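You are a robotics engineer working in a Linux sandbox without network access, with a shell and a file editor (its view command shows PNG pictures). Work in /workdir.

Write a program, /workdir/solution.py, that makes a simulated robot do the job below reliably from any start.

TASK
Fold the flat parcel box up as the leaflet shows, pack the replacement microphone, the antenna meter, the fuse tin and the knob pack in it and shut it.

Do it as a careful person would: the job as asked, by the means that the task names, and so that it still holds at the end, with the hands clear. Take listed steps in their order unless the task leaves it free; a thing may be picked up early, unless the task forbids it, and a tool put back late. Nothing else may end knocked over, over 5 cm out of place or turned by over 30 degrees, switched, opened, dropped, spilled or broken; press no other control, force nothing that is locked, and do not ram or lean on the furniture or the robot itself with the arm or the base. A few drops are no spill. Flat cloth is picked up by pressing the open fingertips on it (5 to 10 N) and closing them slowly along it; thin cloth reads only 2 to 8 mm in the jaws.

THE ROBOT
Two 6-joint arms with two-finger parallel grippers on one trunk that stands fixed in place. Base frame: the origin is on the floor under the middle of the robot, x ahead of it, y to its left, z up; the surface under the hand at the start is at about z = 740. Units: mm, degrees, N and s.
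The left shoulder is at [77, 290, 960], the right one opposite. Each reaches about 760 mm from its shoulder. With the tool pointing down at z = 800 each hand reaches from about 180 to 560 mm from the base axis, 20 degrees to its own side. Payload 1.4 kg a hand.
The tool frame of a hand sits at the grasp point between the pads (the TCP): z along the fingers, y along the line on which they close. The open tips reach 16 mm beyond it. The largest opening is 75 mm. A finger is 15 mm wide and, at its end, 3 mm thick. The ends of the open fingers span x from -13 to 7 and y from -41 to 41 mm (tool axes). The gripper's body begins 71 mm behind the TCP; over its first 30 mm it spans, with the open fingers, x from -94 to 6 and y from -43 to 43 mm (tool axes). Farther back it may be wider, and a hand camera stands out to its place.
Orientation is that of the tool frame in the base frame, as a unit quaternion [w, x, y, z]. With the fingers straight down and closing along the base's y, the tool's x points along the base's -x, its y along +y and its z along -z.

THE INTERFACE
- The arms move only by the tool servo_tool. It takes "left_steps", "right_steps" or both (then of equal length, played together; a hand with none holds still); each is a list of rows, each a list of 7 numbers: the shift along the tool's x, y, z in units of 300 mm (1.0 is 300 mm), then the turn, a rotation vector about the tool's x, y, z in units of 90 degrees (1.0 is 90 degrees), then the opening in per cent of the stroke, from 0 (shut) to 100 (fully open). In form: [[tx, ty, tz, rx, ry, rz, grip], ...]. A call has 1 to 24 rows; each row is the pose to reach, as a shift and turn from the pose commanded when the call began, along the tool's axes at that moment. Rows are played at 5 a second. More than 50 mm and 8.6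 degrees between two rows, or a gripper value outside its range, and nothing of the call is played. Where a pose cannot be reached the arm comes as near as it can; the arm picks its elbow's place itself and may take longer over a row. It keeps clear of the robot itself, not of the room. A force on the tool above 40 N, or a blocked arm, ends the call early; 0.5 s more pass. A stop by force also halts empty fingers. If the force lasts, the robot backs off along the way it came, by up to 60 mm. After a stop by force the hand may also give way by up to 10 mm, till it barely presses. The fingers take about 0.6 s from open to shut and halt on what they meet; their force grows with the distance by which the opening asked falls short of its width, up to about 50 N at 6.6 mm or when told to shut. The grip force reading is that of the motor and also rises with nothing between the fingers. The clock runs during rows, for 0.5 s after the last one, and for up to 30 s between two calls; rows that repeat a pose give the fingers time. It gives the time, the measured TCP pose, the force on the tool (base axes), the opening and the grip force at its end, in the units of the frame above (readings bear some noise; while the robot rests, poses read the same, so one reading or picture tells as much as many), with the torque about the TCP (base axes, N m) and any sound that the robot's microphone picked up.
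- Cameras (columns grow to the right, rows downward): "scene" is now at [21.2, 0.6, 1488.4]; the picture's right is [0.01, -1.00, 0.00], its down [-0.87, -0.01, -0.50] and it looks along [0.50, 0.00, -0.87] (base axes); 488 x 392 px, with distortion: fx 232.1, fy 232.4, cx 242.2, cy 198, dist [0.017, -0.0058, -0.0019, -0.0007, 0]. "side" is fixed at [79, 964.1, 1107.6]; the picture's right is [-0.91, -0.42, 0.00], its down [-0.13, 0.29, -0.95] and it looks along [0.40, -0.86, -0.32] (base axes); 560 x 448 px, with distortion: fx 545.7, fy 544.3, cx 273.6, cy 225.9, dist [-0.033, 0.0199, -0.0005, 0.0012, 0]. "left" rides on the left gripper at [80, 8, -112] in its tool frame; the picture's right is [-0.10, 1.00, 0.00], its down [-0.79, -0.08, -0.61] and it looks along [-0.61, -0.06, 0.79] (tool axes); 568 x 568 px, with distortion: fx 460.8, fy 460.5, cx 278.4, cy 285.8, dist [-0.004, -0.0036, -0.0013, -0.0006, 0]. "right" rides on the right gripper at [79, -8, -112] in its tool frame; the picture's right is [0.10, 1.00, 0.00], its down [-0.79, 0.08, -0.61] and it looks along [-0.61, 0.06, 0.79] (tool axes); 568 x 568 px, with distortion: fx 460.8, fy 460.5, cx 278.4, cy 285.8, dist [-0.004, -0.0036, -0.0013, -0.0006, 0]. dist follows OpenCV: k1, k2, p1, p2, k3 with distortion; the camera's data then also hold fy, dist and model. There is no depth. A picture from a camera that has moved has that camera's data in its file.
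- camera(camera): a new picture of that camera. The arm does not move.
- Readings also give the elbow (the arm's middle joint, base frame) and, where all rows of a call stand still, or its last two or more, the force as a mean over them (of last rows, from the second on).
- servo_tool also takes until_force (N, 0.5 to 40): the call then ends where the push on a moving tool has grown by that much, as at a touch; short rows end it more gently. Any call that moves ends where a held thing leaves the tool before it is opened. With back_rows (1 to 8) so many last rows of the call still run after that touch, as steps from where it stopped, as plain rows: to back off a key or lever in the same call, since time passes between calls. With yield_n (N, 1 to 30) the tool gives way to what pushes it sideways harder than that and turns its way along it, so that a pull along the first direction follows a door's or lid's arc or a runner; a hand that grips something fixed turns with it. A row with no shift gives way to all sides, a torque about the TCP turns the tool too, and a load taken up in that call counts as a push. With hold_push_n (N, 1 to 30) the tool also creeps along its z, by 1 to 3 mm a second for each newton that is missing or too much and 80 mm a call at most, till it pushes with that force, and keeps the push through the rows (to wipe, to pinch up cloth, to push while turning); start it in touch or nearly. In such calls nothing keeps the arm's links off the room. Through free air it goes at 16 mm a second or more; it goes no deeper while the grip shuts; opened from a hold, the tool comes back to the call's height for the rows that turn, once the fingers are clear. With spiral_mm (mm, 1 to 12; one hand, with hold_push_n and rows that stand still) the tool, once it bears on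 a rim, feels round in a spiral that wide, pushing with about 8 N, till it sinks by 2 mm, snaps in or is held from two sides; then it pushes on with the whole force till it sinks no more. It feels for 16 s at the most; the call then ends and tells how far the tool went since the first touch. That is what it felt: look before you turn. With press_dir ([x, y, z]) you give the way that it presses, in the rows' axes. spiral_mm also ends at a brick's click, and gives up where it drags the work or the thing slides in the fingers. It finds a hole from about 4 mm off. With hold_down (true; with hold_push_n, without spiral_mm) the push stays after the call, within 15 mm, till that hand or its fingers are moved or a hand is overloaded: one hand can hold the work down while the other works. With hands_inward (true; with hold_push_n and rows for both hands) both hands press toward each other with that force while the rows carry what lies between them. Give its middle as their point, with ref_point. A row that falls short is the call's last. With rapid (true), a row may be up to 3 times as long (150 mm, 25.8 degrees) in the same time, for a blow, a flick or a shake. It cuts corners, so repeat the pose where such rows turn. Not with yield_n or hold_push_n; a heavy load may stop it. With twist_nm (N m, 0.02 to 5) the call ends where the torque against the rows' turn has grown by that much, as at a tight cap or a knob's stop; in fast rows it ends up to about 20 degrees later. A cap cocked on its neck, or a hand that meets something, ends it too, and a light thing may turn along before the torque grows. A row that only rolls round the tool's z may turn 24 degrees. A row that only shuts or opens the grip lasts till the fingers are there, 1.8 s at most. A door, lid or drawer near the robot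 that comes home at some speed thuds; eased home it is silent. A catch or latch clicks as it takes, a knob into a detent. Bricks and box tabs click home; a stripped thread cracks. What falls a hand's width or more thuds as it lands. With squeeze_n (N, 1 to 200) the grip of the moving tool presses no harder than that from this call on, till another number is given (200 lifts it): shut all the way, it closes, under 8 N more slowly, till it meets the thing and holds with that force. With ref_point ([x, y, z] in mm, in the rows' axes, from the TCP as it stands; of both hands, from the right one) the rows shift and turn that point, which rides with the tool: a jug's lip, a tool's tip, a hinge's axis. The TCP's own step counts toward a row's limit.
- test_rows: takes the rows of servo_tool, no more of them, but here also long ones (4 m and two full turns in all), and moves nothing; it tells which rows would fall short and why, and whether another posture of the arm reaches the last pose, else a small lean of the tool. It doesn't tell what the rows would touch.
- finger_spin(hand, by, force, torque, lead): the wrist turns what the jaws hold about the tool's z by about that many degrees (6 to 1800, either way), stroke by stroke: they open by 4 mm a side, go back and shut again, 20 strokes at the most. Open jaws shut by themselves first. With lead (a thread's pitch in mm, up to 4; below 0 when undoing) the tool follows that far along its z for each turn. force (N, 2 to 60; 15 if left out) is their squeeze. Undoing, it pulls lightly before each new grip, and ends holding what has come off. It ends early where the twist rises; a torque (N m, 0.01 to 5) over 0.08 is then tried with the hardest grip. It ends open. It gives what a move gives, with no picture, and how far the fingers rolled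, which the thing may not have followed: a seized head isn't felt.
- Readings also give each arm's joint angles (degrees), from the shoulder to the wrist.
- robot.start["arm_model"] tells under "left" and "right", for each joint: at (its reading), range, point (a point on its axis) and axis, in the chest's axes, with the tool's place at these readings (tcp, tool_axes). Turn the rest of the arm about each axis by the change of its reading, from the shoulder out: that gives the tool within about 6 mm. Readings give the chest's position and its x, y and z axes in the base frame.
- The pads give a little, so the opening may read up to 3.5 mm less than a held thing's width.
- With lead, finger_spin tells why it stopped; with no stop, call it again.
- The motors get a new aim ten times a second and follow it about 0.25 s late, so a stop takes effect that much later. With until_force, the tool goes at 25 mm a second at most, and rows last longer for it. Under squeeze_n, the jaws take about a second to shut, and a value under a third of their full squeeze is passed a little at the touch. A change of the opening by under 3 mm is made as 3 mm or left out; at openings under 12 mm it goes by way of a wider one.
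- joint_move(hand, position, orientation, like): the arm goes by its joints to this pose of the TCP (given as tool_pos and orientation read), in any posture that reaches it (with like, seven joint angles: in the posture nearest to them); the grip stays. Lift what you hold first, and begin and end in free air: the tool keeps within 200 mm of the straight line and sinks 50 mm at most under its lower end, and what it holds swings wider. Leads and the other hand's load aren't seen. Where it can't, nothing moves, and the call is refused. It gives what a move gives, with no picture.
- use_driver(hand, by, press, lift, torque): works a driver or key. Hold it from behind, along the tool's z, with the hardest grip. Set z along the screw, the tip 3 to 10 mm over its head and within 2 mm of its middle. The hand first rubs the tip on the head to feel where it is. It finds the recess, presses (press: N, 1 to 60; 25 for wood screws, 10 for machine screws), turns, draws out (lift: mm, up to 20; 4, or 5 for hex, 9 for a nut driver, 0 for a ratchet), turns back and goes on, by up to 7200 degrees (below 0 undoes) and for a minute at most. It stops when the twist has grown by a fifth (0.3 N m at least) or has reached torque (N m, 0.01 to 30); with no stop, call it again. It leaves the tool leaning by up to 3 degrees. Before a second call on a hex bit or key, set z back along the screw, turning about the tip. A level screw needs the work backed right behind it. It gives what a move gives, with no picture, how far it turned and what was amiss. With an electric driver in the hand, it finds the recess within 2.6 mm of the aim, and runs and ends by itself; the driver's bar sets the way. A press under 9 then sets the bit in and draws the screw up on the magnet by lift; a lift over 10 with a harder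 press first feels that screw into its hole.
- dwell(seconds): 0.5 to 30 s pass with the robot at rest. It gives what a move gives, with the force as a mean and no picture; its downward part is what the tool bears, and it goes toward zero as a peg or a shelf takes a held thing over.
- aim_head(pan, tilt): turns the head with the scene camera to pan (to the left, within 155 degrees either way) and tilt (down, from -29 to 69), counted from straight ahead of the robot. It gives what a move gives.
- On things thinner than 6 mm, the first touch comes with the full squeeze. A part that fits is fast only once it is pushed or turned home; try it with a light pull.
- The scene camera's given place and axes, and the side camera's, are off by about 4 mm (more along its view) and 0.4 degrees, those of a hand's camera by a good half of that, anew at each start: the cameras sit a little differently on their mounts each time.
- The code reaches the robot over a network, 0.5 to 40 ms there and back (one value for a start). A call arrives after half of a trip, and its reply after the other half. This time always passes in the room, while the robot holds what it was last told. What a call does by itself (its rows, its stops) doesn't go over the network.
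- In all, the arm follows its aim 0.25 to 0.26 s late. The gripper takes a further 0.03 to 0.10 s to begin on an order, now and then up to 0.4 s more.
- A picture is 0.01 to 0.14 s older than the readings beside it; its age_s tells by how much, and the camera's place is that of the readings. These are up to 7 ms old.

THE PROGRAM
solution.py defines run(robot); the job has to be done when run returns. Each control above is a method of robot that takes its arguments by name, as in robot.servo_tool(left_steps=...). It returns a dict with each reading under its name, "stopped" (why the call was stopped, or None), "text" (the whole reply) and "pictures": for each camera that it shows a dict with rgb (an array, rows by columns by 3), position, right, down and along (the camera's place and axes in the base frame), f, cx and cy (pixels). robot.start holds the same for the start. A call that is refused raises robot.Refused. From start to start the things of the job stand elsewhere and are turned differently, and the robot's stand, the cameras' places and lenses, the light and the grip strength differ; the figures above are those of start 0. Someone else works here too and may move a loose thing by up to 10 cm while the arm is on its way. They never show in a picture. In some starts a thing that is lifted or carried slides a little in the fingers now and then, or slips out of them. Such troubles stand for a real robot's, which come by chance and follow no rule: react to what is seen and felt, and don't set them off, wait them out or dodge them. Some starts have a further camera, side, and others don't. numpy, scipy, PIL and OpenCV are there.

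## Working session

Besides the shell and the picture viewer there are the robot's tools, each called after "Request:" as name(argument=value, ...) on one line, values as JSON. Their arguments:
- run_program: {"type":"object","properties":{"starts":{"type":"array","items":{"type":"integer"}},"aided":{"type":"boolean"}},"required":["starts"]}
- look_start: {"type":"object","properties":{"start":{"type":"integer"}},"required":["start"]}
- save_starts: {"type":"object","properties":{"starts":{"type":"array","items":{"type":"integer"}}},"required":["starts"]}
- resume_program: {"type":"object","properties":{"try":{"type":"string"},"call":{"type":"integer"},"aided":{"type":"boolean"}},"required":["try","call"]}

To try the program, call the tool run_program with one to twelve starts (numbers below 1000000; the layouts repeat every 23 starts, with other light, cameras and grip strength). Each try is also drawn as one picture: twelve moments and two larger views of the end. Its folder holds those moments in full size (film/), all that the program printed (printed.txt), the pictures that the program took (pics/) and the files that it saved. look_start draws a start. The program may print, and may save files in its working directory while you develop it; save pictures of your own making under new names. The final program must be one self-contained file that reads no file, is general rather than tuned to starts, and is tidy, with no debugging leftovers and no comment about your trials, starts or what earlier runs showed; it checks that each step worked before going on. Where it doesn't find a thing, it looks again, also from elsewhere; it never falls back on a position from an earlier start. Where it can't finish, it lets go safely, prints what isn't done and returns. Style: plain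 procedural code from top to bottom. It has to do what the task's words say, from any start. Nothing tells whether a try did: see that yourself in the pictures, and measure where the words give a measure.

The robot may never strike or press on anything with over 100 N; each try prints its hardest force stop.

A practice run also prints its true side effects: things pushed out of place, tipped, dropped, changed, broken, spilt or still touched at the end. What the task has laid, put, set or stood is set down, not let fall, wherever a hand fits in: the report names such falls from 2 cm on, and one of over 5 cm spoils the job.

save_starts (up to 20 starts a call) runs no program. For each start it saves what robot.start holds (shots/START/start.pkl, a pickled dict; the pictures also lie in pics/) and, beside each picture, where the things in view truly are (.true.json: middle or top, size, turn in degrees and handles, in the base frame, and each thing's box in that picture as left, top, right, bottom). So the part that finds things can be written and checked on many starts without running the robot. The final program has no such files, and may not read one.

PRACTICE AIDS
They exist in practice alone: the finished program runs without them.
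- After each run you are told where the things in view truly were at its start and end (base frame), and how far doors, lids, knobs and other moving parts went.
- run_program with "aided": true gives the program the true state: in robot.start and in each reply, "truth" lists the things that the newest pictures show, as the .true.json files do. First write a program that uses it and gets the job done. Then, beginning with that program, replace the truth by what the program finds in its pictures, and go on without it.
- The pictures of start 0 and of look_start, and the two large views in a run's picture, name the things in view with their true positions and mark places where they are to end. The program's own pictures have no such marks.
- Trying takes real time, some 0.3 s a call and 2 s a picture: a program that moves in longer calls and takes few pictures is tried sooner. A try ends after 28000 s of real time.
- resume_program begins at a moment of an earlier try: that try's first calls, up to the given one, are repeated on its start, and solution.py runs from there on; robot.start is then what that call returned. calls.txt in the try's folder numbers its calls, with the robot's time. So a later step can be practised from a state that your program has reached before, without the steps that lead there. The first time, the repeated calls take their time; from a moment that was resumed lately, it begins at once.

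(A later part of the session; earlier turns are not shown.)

Request:
run_program(starts=[31,43,45,47,48,49,50,51,52,53,62,69], aided=true)

```text
start 31: the program ran to its end; ended at 1608 s after 1110 calls; force stops 0; side effects: none; picture: runs/066_start31/film.png
truly, at the start (base frame, mm): flat parcel box middle [482.0, 272.0, 741.0], turned 7.0 degrees; replacement microphone middle [595.0, -14.0, 752.0], turned 81.0 degrees; flat parcel box inside top [482.0, 274.0, 743.0], turned 7.0 degrees; antenna meter middle [357.0, -163.0, 751.0], turned 149.0 degrees; fuse tin middle [638.0, -144.0, 749.0], turned 132.0 degrees; knob pack middle [505.0, -118.0, 750.0], turned -72.0 degrees; flat parcel box left front ear middle [368.0, 153.0, 741.0], turned to -0.0 degrees (shut 90.0, open 0.0); flat parcel box left side middle [356.0, 257.0, 741.0], turned to 0.0 degrees (shut 90.0, open 0.0); flat parcel box front wall middle [495.0, 163.0, 741.0], turned to -0.0 degrees (shut 90.0, open 0.0); flat parcel box left back ear middle [344.0, 362.0, 741.0], turned to 0.0 degrees (shut 90.0, open 0.0); flat parcel box wall top middle [498.0, 129.0, 741.0], turned to -0.0 degrees (shut 90.0, open 0.0); flat parcel box inner wall middle [502.0, 96.0, 741.0], turned to -0.0 degrees (shut 90.0, open 0.0); flat parcel box back wall middle [470.0, 381.0, 741.0], turned to -0.0 degrees (shut 90.0, open 0.0); flat parcel box right front ear middle [620.0, 182.0, 741.0], turned to -0.0 degrees (shut 90.0, open 0.0); flat parcel box left lid wing middle [343.0, 475.0, 741.0], turned to 0.0 degrees (shut 90.0, open 0.0); flat parcel box right side middle [608.0, 286.0, 741.0], turned to -0.0 degrees (shut 90.0, open 0.0)
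truly, at the end (base frame, mm): flat parcel box middle [395.0, 69.0, 741.0], turned 5.0 degrees; flat parcel box back wall middle [389.0, 149.0, 772.0], turned to 88.1 degrees (shut 90.0, open 0.0); flat parcel box right back ear middle [457.0, 150.0, 772.0], turned to 89.5 degrees (shut 90.0, open 0.0); flat parcel box left lid wing middle [303.0, 65.0, 778.0], turned to 88.3 degrees (shut 90.0, open 0.0); flat parcel box lid middle [395.0, 76.0, 802.0], turned to 92.5 degrees (shut 90.0, open 0.0); flat parcel box left side middle [299.0, 61.0, 772.0], turned to 89.4 degrees (shut 90.0, open 0.0)
truly, parts that move: flat parcel box left front ear turns from 90 (shut) to 0 (open) degrees: -0 at the start, -16.3 to 151.5 on the way, 89.6 at the end; flat parcel box left side turns from 90 (shut) to 0 (open) degrees: 0 at the start, 0 to 143.7 on the way, 89.4 at the end; flat parcel box front wall turns from 90 (shut) to 0 (open) degrees: -0 at the start, -2.5 to 90.7 on the way, 89.6 at the end; flat parcel box left back ear turns from 90 (shut) to 0 (open) degrees: 0 at the start, -16.5 to 150.9 on the way, 89.5 at the end; flat parcel box wall top turns from 90 (shut) to 0 (open) degrees: -0 at the start, -0.4 to 105.8 on the way, 85.3 at the end; flat parcel box inner wall turns from 90 (shut) to 0 (open) degrees: -0 at the start, -0.9 to 110.1 on the way, 94 at the end; flat parcel box back wall turns from 90 (shut) to 0 (open) degrees: -0 at the start, -1.6 to 90.4 on the way, 88.1 at the end; flat parcel box right front ear turns from 90 (shut) to 0 (open) degrees: -0 at the start, -15.1 to 151.3 on the way, 89.6 at the end
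DONE t 1604.3 calls 1110

start 43: the program ran to its end; ended at 1459 s after 958 calls; force stops 0; side effects: none; picture: runs/066_start43/film.png
truly, at the start (base frame, mm): flat parcel box middle [494.0, 261.0, 741.0], turned -17.0 degrees; replacement microphone middle [440.0, -13.0, 752.0], turned 81.0 degrees; flat parcel box inside top [494.0, 262.0, 743.0], turned -17.0 degrees; antenna meter middle [474.0, -101.0, 751.0], turned -81.0 degrees; fuse tin middle [622.0, 25.0, 749.0], turned 106.0 degrees; knob pack middle [598.0, -119.0, 750.0], turned 22.0 degrees; flat parcel box left front ear middle [342.0, 197.0, 741.0], turned to -0.0 degrees (shut 90.0, open 0.0); flat parcel box wall top middle [452.0, 123.0, 741.0], turned to -0.0 degrees (shut 90.0, open 0.0); flat parcel box inner wall middle [442.0, 91.0, 741.0], turned to -0.0 degrees (shut 90.0, open 0.0); flat parcel box left side middle [372.0, 298.0, 741.0], turned to 0.0 degrees (shut 90.0, open 0.0); flat parcel box front wall middle [462.0, 156.0, 741.0], turned to -0.0 degrees (shut 90.0, open 0.0); flat parcel box left back ear middle [403.0, 398.0, 741.0], turned to 0.0 degrees (shut 90.0, open 0.0); flat parcel box right front ear middle [585.0, 123.0, 741.0], turned to -0.0 degrees (shut 90.0, open 0.0); flat parcel box back wall middle [526.0, 366.0, 741.0], turned to -0.0 degrees (shut 90.0, open 0.0); flat parcel box right side middle [616.0, 223.0, 741.0], turned to -0.0 degrees (shut 90.0, open 0.0); flat parcel box left lid wing middle [447.0, 503.0, 741.0], turned to 0.0 degrees (shut 90.0, open 0.0)
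truly, at the end (base frame, mm): flat parcel box middle [399.0, 73.0, 741.0], turned 5.0 degrees; flat parcel box back wall middle [393.0, 153.0, 772.0], turned to 87.9 degrees (shut 90.0, open 0.0); flat parcel box right back ear middle [460.0, 155.0, 772.0], turned to 89.5 degrees (shut 90.0, open 0.0); flat parcel box left lid wing middle [307.0, 69.0, 780.0], turned to 88.7 degrees (shut 90.0, open 0.0); flat parcel box lid middle [399.0, 80.0, 803.0], turned to 91.7 degrees (shut 90.0, open 0.0); flat parcel box left side middle [303.0, 65.0, 772.0], turned to 89.2 degrees (shut 90.0, open 0.0)
truly, parts that move: flat parcel box left front ear turns from 90 (shut) to 0 (open) degrees: -0 at the start, -17.5 to 151.2 on the way, 89.6 at the end; flat parcel box wall top turns from 90 (shut) to 0 (open) degrees: -0 at the start, -0.2 to 106 on the way, 84.4 at the end; flat parcel box inner wall turns from 90 (shut) to 0 (open) degrees: -0 at the start, -0.1 to 108.8 on the way, 94.9 at the end; flat parcel box left side turns from 90 (shut) to 0 (open) degrees: 0 at the start, 0 to 144.2 on the way, 89.2 at the end; flat parcel box front wall turns from 90 (shut) to 0 (open) degrees: -0 at the start, -3.2 to 90.5 on the way, 89.6 at the end; flat parcel box left back ear turns from 90 (shut) to 0 (open) degrees: 0 at the start, -17.8 to 150.9 on the way, 89.5 at the end; flat parcel box right front ear turns from 90 (shut) to 0 (open) degrees: -0 at the start, -25.2 to 150.2 on the way, 89.6 at the end; flat parcel box back wall turns from 90 (shut) to 0 (open) degrees: -0 at the start, -1.9 to 88.8 on the way, 87.9 at the end
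DONE t 1455.0 calls 958

start 45: the program ran to its end; ended at 1547 s after 1026 calls; force stops 0; side effects: none; picture: runs/066_start45/film.png
truly, at the start (base frame, mm): flat parcel box middle [443.0, 285.0, 741.0], turned 8.0 degrees; replacement microphone middle [441.0, -45.0, 752.0], turned 53.0 degrees; flat parcel box inside top [443.0, 287.0, 743.0], turned 8.0 degrees; antenna meter middle [555.0, -88.0, 751.0], turned 93.0 degrees; fuse tin middle [555.0, 22.0, 749.0], turned -171.0 degrees; knob pack middle [627.0, 59.0, 750.0], turned -15.0 degrees; flat parcel box left side middle [317.0, 268.0, 741.0], turned to -0.0 degrees (shut 90.0, open 0.0); flat parcel box left back ear middle [303.0, 373.0, 741.0], turned to 0.0 degrees (shut 90.0, open 0.0); flat parcel box back wall middle [428.0, 394.0, 741.0], turned to -0.0 degrees (shut 90.0, open 0.0); flat parcel box left front ear middle [331.0, 164.0, 741.0], turned to -0.0 degrees (shut 90.0, open 0.0); flat parcel box front wall middle [457.0, 176.0, 741.0], turned to -0.0 degrees (shut 90.0, open 0.0); flat parcel box wall top middle [462.0, 142.0, 741.0], turned to -0.0 degrees (shut 90.0, open 0.0); flat parcel box right side middle [569.0, 302.0, 741.0], turned to -0.0 degrees (shut 90.0, open 0.0); flat parcel box inner wall middle [466.0, 109.0, 741.0], turned to -0.0 degrees (shut 90.0, open 0.0); flat parcel box left lid wing middle [300.0, 486.0, 741.0], turned to 0.0 degrees (shut 90.0, open 0.0); flat parcel box right back ear middle [555.0, 406.0, 741.0], turned to 0.0 degrees (shut 90.0, open 0.0)
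truly, at the end (base frame, mm): flat parcel box middle [389.0, 67.0, 741.0], turned 5.0 degrees; flat parcel box back wall middle [382.0, 146.0, 772.0], turned to 89.5 degrees (shut 90.0, open 0.0); flat parcel box right back ear middle [450.0, 148.0, 772.0], turned to 89.6 degrees (shut 90.0, open 0.0); flat parcel box left lid wing middle [297.0, 61.0, 779.0], turned to 88.3 degrees (shut 90.0, open 0.0); flat parcel box lid middle [389.0, 72.0, 802.0], turned to 91.0 degrees (shut 90.0, open 0.0); flat parcel box left side middle [293.0, 58.0, 772.0], turned to 89.3 degrees (shut 90.0, open 0.0)
truly, parts that move: flat parcel box left side turns from 90 (shut) to 0 (open) degrees: -0 at the start, -0 to 144.4 on the way, 89.3 at the end; flat parcel box left back ear turns from 90 (shut) to 0 (open) degrees: 0 at the start, -18.2 to 151.4 on the way, 89.6 at the end; flat parcel box back wall turns from 90 (shut) to 0 (open) degrees: -0 at the start, -2 to 90.4 on the way, 89.5 at the end; flat parcel box left front ear turns from 90 (shut) to 0 (open) degrees: -0 at the start, -18 to 151.7 on the way, 89.6 at the end; flat parcel box front wall turns from 90 (shut) to 0 (open) degrees: -0 at the start, -3 to 90.6 on the way, 89.6 at the end; flat parcel box wall top turns from 90 (shut) to 0 (open) degrees: -0 at the start, -1 to 106.2 on the way, 85.4 at the end; flat parcel box right side turns from 90 (shut) to 0 (open) degrees: -0 at the start, -0 to 143.9 on the way, 89 at the end; flat parcel box inner wall turns from 90 (shut) to 0 (open) degrees: -0 at the start, -1.3 to 110.1 on the way, 93.9 at the end
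DONE t 1543.3 calls 1026

start 47: the program ran to its end; ended at 1383 s after 882 calls; force stops 0; side effects: none; picture: runs/066_start47/film.png
truly, at the start (base frame, mm): flat parcel box middle [451.0, 212.0, 741.0], turned 4.0 degrees; replacement microphone middle [436.0, -262.0, 752.0], turned 78.0 degrees; flat parcel box inside top [451.0, 214.0, 743.0], turned 4.0 degrees; antenna meter middle [297.0, -62.0, 751.0], turned -165.0 degrees; fuse tin middle [442.0, -186.0, 749.0], turned -76.0 degrees; knob pack middle [541.0, -87.0, 750.0], turned 36.0 degrees; flat parcel box left front ear middle [332.0, 99.0, 741.0], turned to -0.0 degrees (shut 90.0, open 0.0); flat parcel box left side middle [324.0, 204.0, 741.0], turned to 0.0 degrees (shut 90.0, open 0.0); flat parcel box front wall middle [459.0, 103.0, 741.0], turned to -0.0 degrees (shut 90.0, open 0.0); flat parcel box wall top middle [461.0, 69.0, 741.0], turned to -0.0 degrees (shut 90.0, open 0.0); flat parcel box inner wall middle [463.0, 36.0, 741.0], turned to -0.0 degrees (shut 90.0, open 0.0); flat parcel box left back ear middle [317.0, 309.0, 741.0], turned to 0.0 degrees (shut 90.0, open 0.0); flat parcel box back wall middle [444.0, 322.0, 741.0], turned to -0.0 degrees (shut 90.0, open 0.0); flat parcel box right front ear middle [585.0, 116.0, 741.0], turned to -0.0 degrees (shut 90.0, open 0.0); flat parcel box right side middle [578.0, 221.0, 741.0], turned to -0.0 degrees (shut 90.0, open 0.0); flat parcel box left lid wing middle [321.0, 422.0, 741.0], turned to 0.0 degrees (shut 90.0, open 0.0)
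truly, at the end (base frame, mm): flat parcel box middle [395.0, 62.0, 741.0], turned 5.0 degrees; flat parcel box back wall middle [389.0, 142.0, 772.0], turned to 87.9 degrees (shut 90.0, open 0.0); flat parcel box right back ear middle [456.0, 143.0, 772.0], turned to 89.5 degrees (shut 90.0, open 0.0); flat parcel box left lid wing middle [303.0, 58.0, 780.0], turned to 88.5 degrees (shut 90.0, open 0.0); flat parcel box lid middle [395.0, 69.0, 803.0], turned to 91.5 degrees (shut 90.0, open 0.0)
truly, parts that move: flat parcel box left front ear turns from 90 (shut) to 0 (open) degrees: -0 at the start, -18.5 to 151.9 on the way, 89.6 at the end; flat parcel box left side turns from 90 (shut) to 0 (open) degrees: 0 at the start, 0 to 144.6 on the way, 89.2 at the end; flat parcel box front wall turns from 90 (shut) to 0 (open) degrees: -0 at the start, -2 to 90.6 on the way, 89.6 at the end; flat parcel box wall top turns from 90 (shut) to 0 (open) degrees: -0 at the start, -0.5 to 107.3 on the way, 84.6 at the end; flat parcel box inner wall turns from 90 (shut) to 0 (open) degrees: -0 at the start, -0.3 to 109.5 on the way, 94.7 at the end; flat parcel box left back ear turns from 90 (shut) to 0 (open) degrees: 0 at the start, -18.7 to 151 on the way, 89.5 at the end; flat parcel box back wall turns from 90 (shut) to 0 (open) degrees: -0 at the start, -1.5 to 90.3 on the way, 87.9 at the end; flat parcel box right front ear turns from 90 (shut) to 0 (open) degrees: -0 at the start, -19.4 to 151.3 on the way, 89.6 at the end
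DONE t 1379.5 calls 882

start 48: the program ran to its end; ended at 1426 s after 932 calls; force stops 0; side effects: none; picture: runs/066_start48/film.png
truly, at the start (base frame, mm): flat parcel box middle [496.0, 167.0, 741.0], turned 7.0 degrees; replacement microphone middle [370.0, -126.0, 752.0], turned 67.0 degrees; flat parcel box inside top [496.0, 169.0, 743.0], turned 7.0 degrees; antenna meter middle [444.0, -260.0, 751.0], turned -22.0 degrees; fuse tin middle [599.0, -144.0, 749.0], turned 44.0 degrees; knob pack middle [346.0, -238.0, 750.0], turned 154.0 degrees; flat parcel box left front ear middle [382.0, 48.0, 741.0], turned to -0.0 degrees (shut 90.0, open 0.0); flat parcel box left side middle [370.0, 152.0, 741.0], turned to 0.0 degrees (shut 90.0, open 0.0); flat parcel box left back ear middle [357.0, 257.0, 741.0], turned to 0.0 degrees (shut 90.0, open 0.0); flat parcel box front wall middle [509.0, 58.0, 741.0], turned to -0.0 degrees (shut 90.0, open 0.0); flat parcel box wall top middle [513.0, 25.0, 741.0], turned to -0.0 degrees (shut 90.0, open 0.0); flat parcel box inner wall middle [517.0, -8.0, 741.0], turned to -0.0 degrees (shut 90.0, open 0.0); flat parcel box back wall middle [483.0, 276.0, 741.0], turned to -0.0 degrees (shut 90.0, open 0.0); flat parcel box left lid wing middle [356.0, 370.0, 741.0], turned to 0.0 degrees (shut 90.0, open 0.0); flat parcel box right front ear middle [635.0, 78.0, 741.0], turned to -0.0 degrees (shut 90.0, open 0.0); flat parcel box right side middle [622.0, 183.0, 741.0], turned to -0.0 degrees (shut 90.0, open 0.0)
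truly, at the end (base frame, mm): flat parcel box middle [390.0, 63.0, 741.0], turned 4.0 degrees; flat parcel box back wall middle [384.0, 142.0, 772.0], turned to 88.9 degrees (shut 90.0, open 0.0); flat parcel box right back ear middle [452.0, 143.0, 772.0], turned to 89.5 degrees (shut 90.0, open 0.0); flat parcel box left lid wing middle [297.0, 59.0, 778.0], turned to 88.3 degrees (shut 90.0, open 0.0); flat parcel box lid middle [389.0, 69.0, 801.0], turned to 91.9 degrees (shut 90.0, open 0.0)
truly, parts that move: flat parcel box left front ear turns from 90 (shut) to 0 (open) degrees: -0 at the start, -14.6 to 151.5 on the way, 89.6 at the end; flat parcel box left side turns from 90 (shut) to 0 (open) degrees: 0 at the start, 0 to 143.2 on the way, 89.3 at the end; flat parcel box left back ear turns from 90 (shut) to 0 (open) degrees: 0 at the start, -14.8 to 151.8 on the way, 89.5 at the end; flat parcel box front wall turns from 90 (shut) to 0 (open) degrees: -0 at the start, -2.2 to 90.5 on the way, 89.6 at the end; flat parcel box wall top turns from 90 (shut) to 0 (open) degrees: -0 at the start, -0.2 to 102.1 on the way, 84.8 at the end; flat parcel box inner wall turns from 90 (shut) to 0 (open) degrees: -0 at the start, -0.1 to 112.3 on the way, 94.5 at the end; flat parcel box back wall turns from 90 (shut) to 0 (open) degrees: -0 at the start, -1.8 to 90.4 on the way, 88.9 at the end; flat parcel box left lid wing turns from 90 (shut) to 0 (open) degrees: 0 at the start, -1.1 to 153.3 on the way, 88.3 at the end
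DONE t 1422.6 calls 932

start 49: the program ran to its end; ended at 1620 s after 1068 calls; force stops 0; side effects: none; picture: runs/066_start49/film.png
truly, at the start (base frame, mm): flat parcel box middle [463.0, 265.0, 741.0], turned 30.0 degrees; replacement microphone middle [578.0, -190.0, 752.0], turned -159.0 degrees; flat parcel box inside top [462.0, 266.0, 743.0], turned 30.0 degrees; antenna meter middle [294.0, 49.0, 751.0], turned -95.0 degrees; fuse tin middle [435.0, -74.0, 749.0], turned -24.0 degrees; knob pack middle [554.0, -66.0, 750.0], turned -92.0 degrees; flat parcel box left side middle [353.0, 202.0, 741.0], turned to 0.0 degrees (shut 90.0, open 0.0); flat parcel box left front ear middle [405.0, 110.0, 741.0], turned to -0.0 degrees (shut 90.0, open 0.0); flat parcel box left back ear middle [301.0, 293.0, 741.0], turned to 0.0 degrees (shut 90.0, open 0.0); flat parcel box front wall middle [518.0, 169.0, 741.0], turned to -0.0 degrees (shut 90.0, open 0.0); flat parcel box wall top middle [534.0, 140.0, 741.0], turned to -0.0 degrees (shut 90.0, open 0.0); flat parcel box back wall middle [409.0, 360.0, 741.0], turned to -0.0 degrees (shut 90.0, open 0.0); flat parcel box left lid wing middle [255.0, 397.0, 741.0], turned to 0.0 degrees (shut 90.0, open 0.0); flat parcel box inner wall middle [551.0, 111.0, 741.0], turned to -0.0 degrees (shut 90.0, open 0.0); flat parcel box lid middle [357.0, 451.0, 741.0], turned to -0.0 degrees (shut 90.0, open 0.0); flat parcel box right side middle [574.0, 328.0, 741.0], turned to -0.0 degrees (shut 90.0, open 0.0)
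truly, at the end (base frame, mm): flat parcel box middle [390.0, 62.0, 741.0], turned 4.0 degrees; flat parcel box back wall middle [384.0, 142.0, 772.0], turned to 88.0 degrees (shut 90.0, open 0.0); flat parcel box right back ear middle [452.0, 142.0, 772.0], turned to 89.8 degrees (shut 90.0, open 0.0); flat parcel box left lid wing middle [298.0, 59.0, 778.0], turned to 88.8 degrees (shut 90.0, open 0.0); flat parcel box lid middle [390.0, 69.0, 801.0], turned to 93.1 degrees (shut 90.0, open 0.0)
truly, parts that move: flat parcel box left side turns from 90 (shut) to 0 (open) degrees: 0 at the start, 0 to 144.5 on the way, 89.4 at the end; flat parcel box left front ear turns from 90 (shut) to 0 (open) degrees: -0 at the start, -18.2 to 150.3 on the way, 89.6 at the end; flat parcel box left back ear turns from 90 (shut) to 0 (open) degrees: 0 at the start, -18.4 to 151.1 on the way, 89.7 at the end; flat parcel box front wall turns from 90 (shut) to 0 (open) degrees: -0 at the start, -1.8 to 90.6 on the way, 89.6 at the end; flat parcel box wall top turns from 90 (shut) to 0 (open) degrees: -0 at the start, -0.2 to 98.2 on the way, 82 at the end; flat parcel box back wall turns from 90 (shut) to 0 (open) degrees: -0 at the start, -1.7 to 90.3 on the way, 88 at the end; flat parcel box left lid wing turns from 90 (shut) to 0 (open) degrees: 0 at the start, -0.1 to 153.8 on the way, 88.8 at the end; flat parcel box inner wall turns from 90 (shut) to 0 (open) degrees: -0 at the start, -0.2 to 111.1 on the way, 97.2 at the end
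DONE t 1615.9 calls 1068

start 50: the program ran to its end; ended at 1395 s after 896 calls; force stops 0; side effects: none; picture: runs/066_start50/film.png
truly, at the start (base frame, mm): flat parcel box middle [407.0, 180.0, 741.0], turned -13.0 degrees; replacement microphone middle [300.0, -181.0, 752.0], turned -126.0 degrees; flat parcel box inside top [407.0, 182.0, 743.0], turned -13.0 degrees; antenna meter middle [312.0, -282.0, 751.0], turned 77.0 degrees; fuse tin middle [409.0, -209.0, 749.0], turned 101.0 degrees; knob pack middle [512.0, -138.0, 750.0], turned 149.0 degrees; flat parcel box front wall middle [382.0, 73.0, 741.0], turned to -0.0 degrees (shut 90.0, open 0.0); flat parcel box wall top middle [374.0, 40.0, 741.0], turned to -0.0 degrees (shut 90.0, open 0.0); flat parcel box left front ear middle [259.0, 106.0, 741.0], turned to -0.0 degrees (shut 90.0, open 0.0); flat parcel box inner wall middle [367.0, 7.0, 741.0], turned to -0.0 degrees (shut 90.0, open 0.0); flat parcel box left side middle [283.0, 208.0, 741.0], turned to 0.0 degrees (shut 90.0, open 0.0); flat parcel box right front ear middle [507.0, 49.0, 741.0], turned to -0.0 degrees (shut 90.0, open 0.0); flat parcel box right side middle [530.0, 151.0, 741.0], turned to -0.0 degrees (shut 90.0, open 0.0); flat parcel box left back ear middle [306.0, 311.0, 741.0], turned to 0.0 degrees (shut 90.0, open 0.0); flat parcel box back wall middle [431.0, 287.0, 741.0], turned to -0.0 degrees (shut 90.0, open 0.0); flat parcel box right back ear middle [554.0, 254.0, 741.0], turned to 0.0 degrees (shut 90.0, open 0.0)
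truly, at the end (base frame, mm): flat parcel box middle [400.0, 72.0, 741.0], turned 6.0 degrees; flat parcel box back wall middle [392.0, 152.0, 772.0], turned to 88.0 degrees (shut 90.0, open 0.0); flat parcel box right back ear middle [460.0, 154.0, 772.0], turned to 89.6 degrees (shut 90.0, open 0.0); flat parcel box left lid wing middle [308.0, 67.0, 778.0], turned to 89.2 degrees (shut 90.0, open 0.0); flat parcel box lid middle [399.0, 79.0, 802.0], turned to 92.7 degrees (shut 90.0, open 0.0); flat parcel box left side middle [304.0, 63.0, 772.0], turned to 89.4 degrees (shut 90.0, open 0.0)
truly, parts that move: flat parcel box front wall turns from 90 (shut) to 0 (open) degrees: -0 at the start, -2 to 90.6 on the way, 89.6 at the end; flat parcel box wall top turns from 90 (shut) to 0 (open) degrees: -0 at the start, -0.2 to 98.5 on the way, 83.1 at the end; flat parcel box left front ear turns from 90 (shut) to 0 (open) degrees: -0 at the start, -18.2 to 151.5 on the way, 89.6 at the end; flat parcel box inner wall turns from 90 (shut) to 0 (open) degrees: -0 at the start, -0 to 108.4 on the way, 96.2 at the end; flat parcel box left side turns from 90 (shut) to 0 (open) degrees: 0 at the start, 0 to 144.5 on the way, 89.4 at the end; flat parcel box right front ear turns from 90 (shut) to 0 (open) degrees: -0 at the start, -18.8 to 151.5 on the way, 89.6 at the end; flat parcel box right side turns from 90 (shut) to 0 (open) degrees: -0 at the start, -0 to 144.8 on the way, 89 at the end; flat parcel box left back ear turns from 90 (shut) to 0 (open) degrees: 0 at the start, -18.4 to 151.1 on the way, 89.6 at the end
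DONE t 1391.3 calls 896

start 51: the program ran to its end; ended at 1493 s after 971 calls; force stops 1, the hardest at 40 N; side effects: none; picture: runs/066_start51/film.png
truly, at the start (base frame, mm): flat parcel box middle [450.0, 123.0, 741.0], turned 3.0 degrees; replacement microphone middle [465.0, -310.0, 752.0], turned 28.0 degrees; flat parcel box inside top [450.0, 125.0, 743.0], turned 3.0 degrees; antenna meter middle [358.0, -221.0, 751.0], turned 165.0 degrees; fuse tin middle [505.0, -173.0, 749.0], turned -74.0 degrees; knob pack middle [313.0, -108.0, 750.0], turned 176.0 degrees; flat parcel box left front ear middle [328.0, 12.0, 741.0], turned to -0.0 degrees (shut 90.0, open 0.0); flat parcel box left side middle [323.0, 117.0, 741.0], turned to 0.0 degrees (shut 90.0, open 0.0); flat parcel box left back ear middle [319.0, 222.0, 741.0], turned to 0.0 degrees (shut 90.0, open 0.0); flat parcel box front wall middle [456.0, 14.0, 741.0], turned to -0.0 degrees (shut 90.0, open 0.0); flat parcel box wall top middle [457.0, -20.0, 741.0], turned to -0.0 degrees (shut 90.0, open 0.0); flat parcel box inner wall middle [459.0, -54.0, 741.0], turned to -0.0 degrees (shut 90.0, open 0.0); flat parcel box back wall middle [445.0, 233.0, 741.0], turned to -0.0 degrees (shut 90.0, open 0.0); flat parcel box left lid wing middle [325.0, 336.0, 741.0], turned to 0.0 degrees (shut 90.0, open 0.0); flat parcel box right front ear middle [582.0, 24.0, 741.0], turned to -0.0 degrees (shut 90.0, open 0.0); flat parcel box right side middle [577.0, 129.0, 741.0], turned to -0.0 degrees (shut 90.0, open 0.0)
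truly, at the end (base frame, mm): flat parcel box middle [387.0, 66.0, 741.0], turned 4.0 degrees; flat parcel box back wall middle [381.0, 145.0, 772.0], turned to 89.9 degrees (shut 90.0, open 0.0); flat parcel box right back ear middle [449.0, 147.0, 772.0], turned to 89.6 degrees (shut 90.0, open 0.0); flat parcel box left lid wing middle [295.0, 61.0, 778.0], turned to 89.0 degrees (shut 90.0, open 0.0); flat parcel box lid middle [387.0, 71.0, 802.0], turned to 90.8 degrees (shut 90.0, open 0.0); flat parcel box left side middle [291.0, 59.0, 772.0], turned to 89.3 degrees (shut 90.0, open 0.0)
truly, parts that move: flat parcel box left front ear turns from 90 (shut) to 0 (open) degrees: -0 at the start, -17.8 to 151.5 on the way, 89.6 at the end; flat parcel box left side turns from 90 (shut) to 0 (open) degrees: 0 at the start, 0 to 144.3 on the way, 89.3 at the end; flat parcel box left back ear turns from 90 (shut) to 0 (open) degrees: 0 at the start, -18 to 151.6 on the way, 89.6 at the end; flat parcel box front wall turns from 90 (shut) to 0 (open) degrees: -0 at the start, -1.3 to 90.6 on the way, 89.6 at the end; flat parcel box wall top turns from 90 (shut) to 0 (open) degrees: -0 at the start, -0.2 to 101.3 on the way, 82.6 at the end; flat parcel box inner wall turns from 90 (shut) to 0 (open) degrees: -0 at the start, -0.2 to 110.6 on the way, 96.7 at the end; flat parcel box back wall turns from 90 (shut) to 0 (open) degrees: -0 at the start, -1.4 to 90.4 on the way, 89.9 at the end; flat parcel box left lid wing turns from 90 (shut) to 0 (open) degrees: 0 at the start, 0 to 153.8 on the way, 89 at the end
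DONE t 1489.4 calls 971

start 52: the program ran to its end; ended at 1626 s after 1074 calls; force stops 0; side effects: none; picture: runs/066_start52/film.png
truly, at the start (base frame, mm): flat parcel box middle [345.0, 142.0, 741.0], turned 35.0 degrees; replacement microphone middle [289.0, -78.0, 752.0], turned -84.0 degrees; flat parcel box inside top [344.0, 143.0, 743.0], turned 35.0 degrees; antenna meter middle [350.0, -187.0, 751.0], turned 59.0 degrees; fuse tin middle [517.0, -87.0, 749.0], turned 25.0 degrees; knob pack middle [634.0, -25.0, 750.0], turned -70.0 degrees; flat parcel box left side middle [241.0, 68.0, 741.0], turned to 0.0 degrees (shut 90.0, open 0.0); flat parcel box front wall middle [408.0, 52.0, 741.0], turned to -0.0 degrees (shut 90.0, open 0.0); flat parcel box left front ear middle [302.0, -17.0, 741.0], turned to -0.0 degrees (shut 90.0, open 0.0); flat parcel box back wall middle [281.0, 231.0, 741.0], turned to -0.0 degrees (shut 90.0, open 0.0); flat parcel box left back ear middle [180.0, 155.0, 741.0], turned to 0.0 degrees (shut 90.0, open 0.0); flat parcel box wall top middle [428.0, 24.0, 741.0], turned to -0.0 degrees (shut 90.0, open 0.0); flat parcel box inner wall middle [447.0, -3.0, 741.0], turned to -0.0 degrees (shut 90.0, open 0.0); flat parcel box right side middle [449.0, 215.0, 741.0], turned to -0.0 degrees (shut 90.0, open 0.0); flat parcel box right front ear middle [509.0, 129.0, 741.0], turned to -0.0 degrees (shut 90.0, open 0.0); flat parcel box right back ear middle [388.0, 301.0, 741.0], turned to 0.0 degrees (shut 90.0, open 0.0)
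truly, at the end (base frame, mm): flat parcel box middle [390.0, 65.0, 741.0], turned 4.0 degrees; flat parcel box back wall middle [383.0, 144.0, 772.0], turned to 90.0 degrees (shut 90.0, open 0.0); flat parcel box right back ear middle [451.0, 146.0, 772.0], turned to 89.6 degrees (shut 90.0, open 0.0); flat parcel box left lid wing middle [297.0, 60.0, 778.0], turned to 88.9 degrees (shut 90.0, open 0.0); flat parcel box left side middle [293.0, 58.0, 772.0], turned to 89.3 degrees (shut 90.0, open 0.0); flat parcel box lid middle [389.0, 70.0, 801.0], turned to 90.9 degrees (shut 90.0, open 0.0)
truly, parts that move: flat parcel box left side turns from 90 (shut) to 0 (open) degrees: 0 at the start, 0 to 143.1 on the way, 89.3 at the end; flat parcel box front wall turns from 90 (shut) to 0 (open) degrees: -0 at the start, -1.5 to 90.6 on the way, 89.6 at the end; flat parcel box left front ear turns from 90 (shut) to 0 (open) degrees: -0 at the start, -14.5 to 151.2 on the way, 89.6 at the end; flat parcel box back wall turns from 90 (shut) to 0 (open) degrees: -0 at the start, -1.7 to 90.4 on the way, 90 at the end; flat parcel box left back ear turns from 90 (shut) to 0 (open) degrees: 0 at the start, -14.7 to 151 on the way, 89.6 at the end; flat parcel box wall top turns from 90 (shut) to 0 (open) degrees: -0 at the start, -0.2 to 98.1 on the way, 81.9 at the end; flat parcel box inner wall turns from 90 (shut) to 0 (open) degrees: -0 at the start, -0.4 to 109.9 on the way, 97.3 at the end; flat parcel box right side turns from 90 (shut) to 0 (open) degrees: -0 at the start, -0 to 144 on the way, 88.8 at the end
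DONE t 1622.6 calls 1074

start 53: the program ran to its end; ended at 1353 s after 882 calls; force stops 0; side effects: none; picture: runs/066_start53/film.png
truly, at the start (base frame, mm): flat parcel box middle [440.0, 136.0, 741.0], turned 7.0 degrees; replacement microphone middle [419.0, -250.0, 752.0], turned -96.0 degrees; flat parcel box inside top [440.0, 138.0, 743.0], turned 7.0 degrees; antenna meter middle [541.0, -155.0, 751.0], turned 112.0 degrees; fuse tin middle [448.0, -146.0, 749.0], turned 87.0 degrees; knob pack middle [325.0, -83.0, 750.0], turned -172.0 degrees; flat parcel box left side middle [314.0, 121.0, 741.0], turned to 0.0 degrees (shut 90.0, open 0.0); flat parcel box left front ear middle [326.0, 17.0, 741.0], turned to -0.0 degrees (shut 90.0, open 0.0); flat parcel box left back ear middle [302.0, 226.0, 741.0], turned to 0.0 degrees (shut 90.0, open 0.0); flat parcel box front wall middle [453.0, 27.0, 741.0], turned to -0.0 degrees (shut 90.0, open 0.0); flat parcel box wall top middle [457.0, -7.0, 741.0], turned to -0.0 degrees (shut 90.0, open 0.0); flat parcel box inner wall middle [461.0, -40.0, 741.0], turned to -0.0 degrees (shut 90.0, open 0.0); flat parcel box back wall middle [427.0, 245.0, 741.0], turned to -0.0 degrees (shut 90.0, open 0.0); flat parcel box left lid wing middle [300.0, 339.0, 741.0], turned to 0.0 degrees (shut 90.0, open 0.0); flat parcel box lid middle [415.0, 349.0, 741.0], turned to 0.0 degrees (shut 90.0, open 0.0); flat parcel box right side middle [566.0, 151.0, 741.0], turned to -0.0 degrees (shut 90.0, open 0.0)
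truly, at the end (base frame, mm): flat parcel box middle [391.0, 67.0, 741.0], turned 5.0 degrees; flat parcel box back wall middle [385.0, 147.0, 772.0], turned to 87.9 degrees (shut 90.0, open 0.0); flat parcel box right back ear middle [452.0, 148.0, 772.0], turned to 89.7 degrees (shut 90.0, open 0.0); flat parcel box left lid wing middle [299.0, 63.0, 779.0], turned to 88.5 degrees (shut 90.0, open 0.0); flat parcel box lid middle [391.0, 74.0, 802.0], turned to 92.5 degrees (shut 90.0, open 0.0); flat parcel box left side middle [295.0, 59.0, 772.0], turned to 89.3 degrees (shut 90.0, open 0.0)
truly, parts that move: flat parcel box left side turns from 90 (shut) to 0 (open) degrees: 0 at the start, 0 to 144.2 on the way, 89.3 at the end; flat parcel box left front ear turns from 90 (shut) to 0 (open) degrees: -0 at the start, -17.6 to 151.3 on the way, 89.6 at the end; flat parcel box left back ear turns from 90 (shut) to 0 (open) degrees: 0 at the start, -17.8 to 152 on the way, 89.6 at the end; flat parcel box front wall turns from 90 (shut) to 0 (open) degrees: -0 at the start, -2.5 to 90.6 on the way, 89.6 at the end; flat parcel box wall top turns from 90 (shut) to 0 (open) degrees: -0 at the start, -0.2 to 102 on the way, 81.9 at the end; flat parcel box inner wall turns from 90 (shut) to 0 (open) degrees: -0 at the start, -0.2 to 110.5 on the way, 97.3 at the end; flat parcel box back wall turns from 90 (shut) to 0 (open) degrees: -0 at the start, -1.7 to 88 on the way, 87.9 at the end; flat parcel box left lid wing turns from 90 (shut) to 0 (open) degrees: 0 at the start, 0 to 153.6 on the way, 88.5 at the end
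DONE t 1348.9 calls 882

start 62: the program ran to its end; ended at 1409 s after 926 calls; force stops 0; side effects: none; picture: runs/066_start62/film.png
truly, at the start (base frame, mm): flat parcel box middle [411.0, 192.0, 741.0], turned -37.0 degrees; replacement microphone middle [301.0, -159.0, 752.0], turned -1.0 degrees; flat parcel box inside top [412.0, 194.0, 743.0], turned -37.0 degrees; antenna meter middle [329.0, -287.0, 751.0], turned -22.0 degrees; fuse tin middle [493.0, -176.0, 749.0], turned 46.0 degrees; knob pack middle [393.0, -62.0, 750.0], turned 59.0 degrees; flat parcel box front wall middle [345.0, 105.0, 741.0], turned to -0.0 degrees (shut 90.0, open 0.0); flat parcel box left front ear middle [246.0, 185.0, 741.0], turned to -0.0 degrees (shut 90.0, open 0.0); flat parcel box wall top middle [325.0, 78.0, 741.0], turned to -0.0 degrees (shut 90.0, open 0.0); flat parcel box inner wall middle [304.0, 51.0, 741.0], turned to -0.0 degrees (shut 90.0, open 0.0); flat parcel box left side middle [310.0, 269.0, 741.0], turned to -0.0 degrees (shut 90.0, open 0.0); flat parcel box right front ear middle [449.0, 32.0, 741.0], turned to -0.0 degrees (shut 90.0, open 0.0); flat parcel box right side middle [513.0, 116.0, 741.0], turned to -0.0 degrees (shut 90.0, open 0.0); flat parcel box left back ear middle [373.0, 353.0, 741.0], turned to 0.0 degrees (shut 90.0, open 0.0); flat parcel box back wall middle [477.0, 280.0, 741.0], turned to -0.0 degrees (shut 90.0, open 0.0); flat parcel box right back ear middle [576.0, 200.0, 741.0], turned to 0.0 degrees (shut 90.0, open 0.0)
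truly, at the end (base frame, mm): flat parcel box middle [390.0, 75.0, 741.0], turned 6.0 degrees; flat parcel box back wall middle [382.0, 153.0, 772.0], turned to 89.9 degrees (shut 90.0, open 0.0); flat parcel box right back ear middle [450.0, 157.0, 772.0], turned to 89.6 degrees (shut 90.0, open 0.0); flat parcel box left lid wing middle [298.0, 67.0, 778.0], turned to 89.2 degrees (shut 90.0, open 0.0); flat parcel box lid middle [390.0, 80.0, 801.0], turned to 91.2 degrees (shut 90.0, open 0.0); flat parcel box left side middle [294.0, 65.0, 772.0], turned to 89.3 degrees (shut 90.0, open 0.0)
truly, parts that move: flat parcel box front wall turns from 90 (shut) to 0 (open) degrees: -0 at the start, -1 to 90.7 on the way, 89.6 at the end; flat parcel box left front ear turns from 90 (shut) to 0 (open) degrees: -0 at the start, -16.1 to 151.8 on the way, 89.6 at the end; flat parcel box wall top turns from 90 (shut) to 0 (open) degrees: -0 at the start, -1.1 to 98.1 on the way, 83.1 at the end; flat parcel box inner wall turns from 90 (shut) to 0 (open) degrees: -0 at the start, -0.7 to 109.2 on the way, 96.2 at the end; flat parcel box left side turns from 90 (shut) to 0 (open) degrees: -0 at the start, -0 to 143.6 on the way, 89.3 at the end; flat parcel box right front ear turns from 90 (shut) to 0 (open) degrees: -0 at the start, -14.8 to 151.9 on the way, 89.6 at the end; flat parcel box right side turns from 90 (shut) to 0 (open) degrees: -0 at the start, -0 to 143.3 on the way, 88.9 at the end; flat parcel box left back ear turns from 90 (shut) to 0 (open) degrees: 0 at the start, -16.3 to 151.4 on the way, 89.6 at the end
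DONE t 1404.7 calls 926

start 69: the program ran to its end; ended at 1045 s after 680 calls; force stops 0; side effects: pz box is still touched; picture: runs/066_start69/film.png
truly, at the start (base frame, mm): flat parcel box middle [438.0, 182.0, 741.0], turned 30.0 degrees; replacement microphone middle [305.0, -108.0, 752.0], turned 149.0 degrees; flat parcel box inside top [437.0, 184.0, 743.0], turned 30.0 degrees; antenna meter middle [409.0, -63.0, 751.0], turned -72.0 degrees; fuse tin middle [589.0, -47.0, 749.0], turned -28.0 degrees; knob pack middle [613.0, -221.0, 750.0], turned -177.0 degrees; flat parcel box left back ear middle [276.0, 210.0, 741.0], turned to 0.0 degrees (shut 90.0, open 0.0); flat parcel box left side middle [328.0, 119.0, 741.0], turned to 0.0 degrees (shut 90.0, open 0.0); flat parcel box back wall middle [383.0, 277.0, 741.0], turned to -0.0 degrees (shut 90.0, open 0.0); flat parcel box left lid wing middle [229.0, 313.0, 741.0], turned to 0.0 degrees (shut 90.0, open 0.0); flat parcel box left front ear middle [381.0, 28.0, 741.0], turned to -0.0 degrees (shut 90.0, open 0.0); flat parcel box lid middle [331.0, 368.0, 741.0], turned to -0.0 degrees (shut 90.0, open 0.0); flat parcel box front wall middle [493.0, 87.0, 741.0], turned to -0.0 degrees (shut 90.0, open 0.0); flat parcel box wall top middle [510.0, 58.0, 741.0], turned to -0.0 degrees (shut 90.0, open 0.0); flat parcel box right back ear middle [495.0, 337.0, 741.0], turned to 0.0 degrees (shut 90.0, open 0.0); flat parcel box right side middle [548.0, 246.0, 741.0], turned to -0.0 degrees (shut 90.0, open 0.0)
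truly, at the end (base frame, mm): flat parcel box middle [405.0, 179.0, 741.0], turned 1.0 degrees; replacement microphone middle [305.0, -108.0, 752.0], turned 149.0 degrees; flat parcel box inside top [405.0, 180.0, 743.0], turned 1.0 degrees; antenna meter middle [431.0, -109.0, 751.0], turned -91.0 degrees; fuse tin middle [589.0, -47.0, 749.0], turned -28.0 degrees; knob pack middle [462.0, -219.0, 750.0], turned -90.0 degrees; flat parcel box back wall middle [403.0, 288.0, 742.0], turned to 0.3 degrees (shut 90.0, open 0.0); flat parcel box left back ear middle [334.0, 254.0, 774.0], turned to 87.1 degrees (shut 90.0, open 0.0); flat parcel box right back ear middle [476.0, 257.0, 776.0], turned to 87.3 degrees (shut 90.0, open 0.0); flat parcel box wall top middle [408.0, 64.0, 794.0], turned to 55.0 degrees (shut 90.0, open 0.0); flat parcel box inner wall middle [407.0, 87.0, 817.0], turned to 30.7 degrees (shut 90.0, open 0.0); flat parcel box left side middle [306.0, 177.0, 772.0], turned to 84.8 degrees (shut 90.0, open 0.0); flat parcel box right side middle [506.0, 181.0, 772.0], turned to 81.8 degrees (shut 90.0, open 0.0); flat parcel box front wall middle [407.0, 81.0, 766.0], turned to 52.9 degrees (shut 90.0, open 0.0); flat parcel box lid middle [401.0, 393.0, 742.0], turned to -0.3 degrees (shut 90.0, open 0.0); flat parcel box left front ear middle [337.0, 101.0, 775.0], turned to 88.3 degrees (shut 90.0, open 0.0)
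truly, parts that move: flat parcel box left back ear turns from 90 (shut) to 0 (open) degrees: 0 at the start, -14.8 to 151.1 on the way, 87.1 at the end; flat parcel box left side turns from 90 (shut) to 0 (open) degrees: 0 at the start, 0 to 143.2 on the way, 84.8 at the end; flat parcel box back wall turns from 90 (shut) to 0 (open) degrees: -0 at the start, -1.2 to 0.5 on the way, 0.3 at the end; flat parcel box left lid wing turns from 90 (shut) to 0 (open) degrees: 0 at the start, 0 to 0 on the way, 0 at the end; flat parcel box left front ear turns from 90 (shut) to 0 (open) degrees: -0 at the start, -14.7 to 152.6 on the way, 88.3 at the end; flat parcel box lid turns from 90 (shut) to 0 (open) degrees: -0 at the start, -0.3 to 0.1 on the way, -0.3 at the end; flat parcel box front wall turns from 90 (shut) to 0 (open) degrees: -0 at the start, -3.1 to 92.3 on the way, 52.9 at the end; flat parcel box wall top turns from 90 (shut) to 0 (open) degrees: -0 at the start, -0.2 to 95.4 on the way, 55 at the end
FAILED in fold_front: GiveUp('the tabs of the front wall did not click home') t 1040.9 calls 680
```

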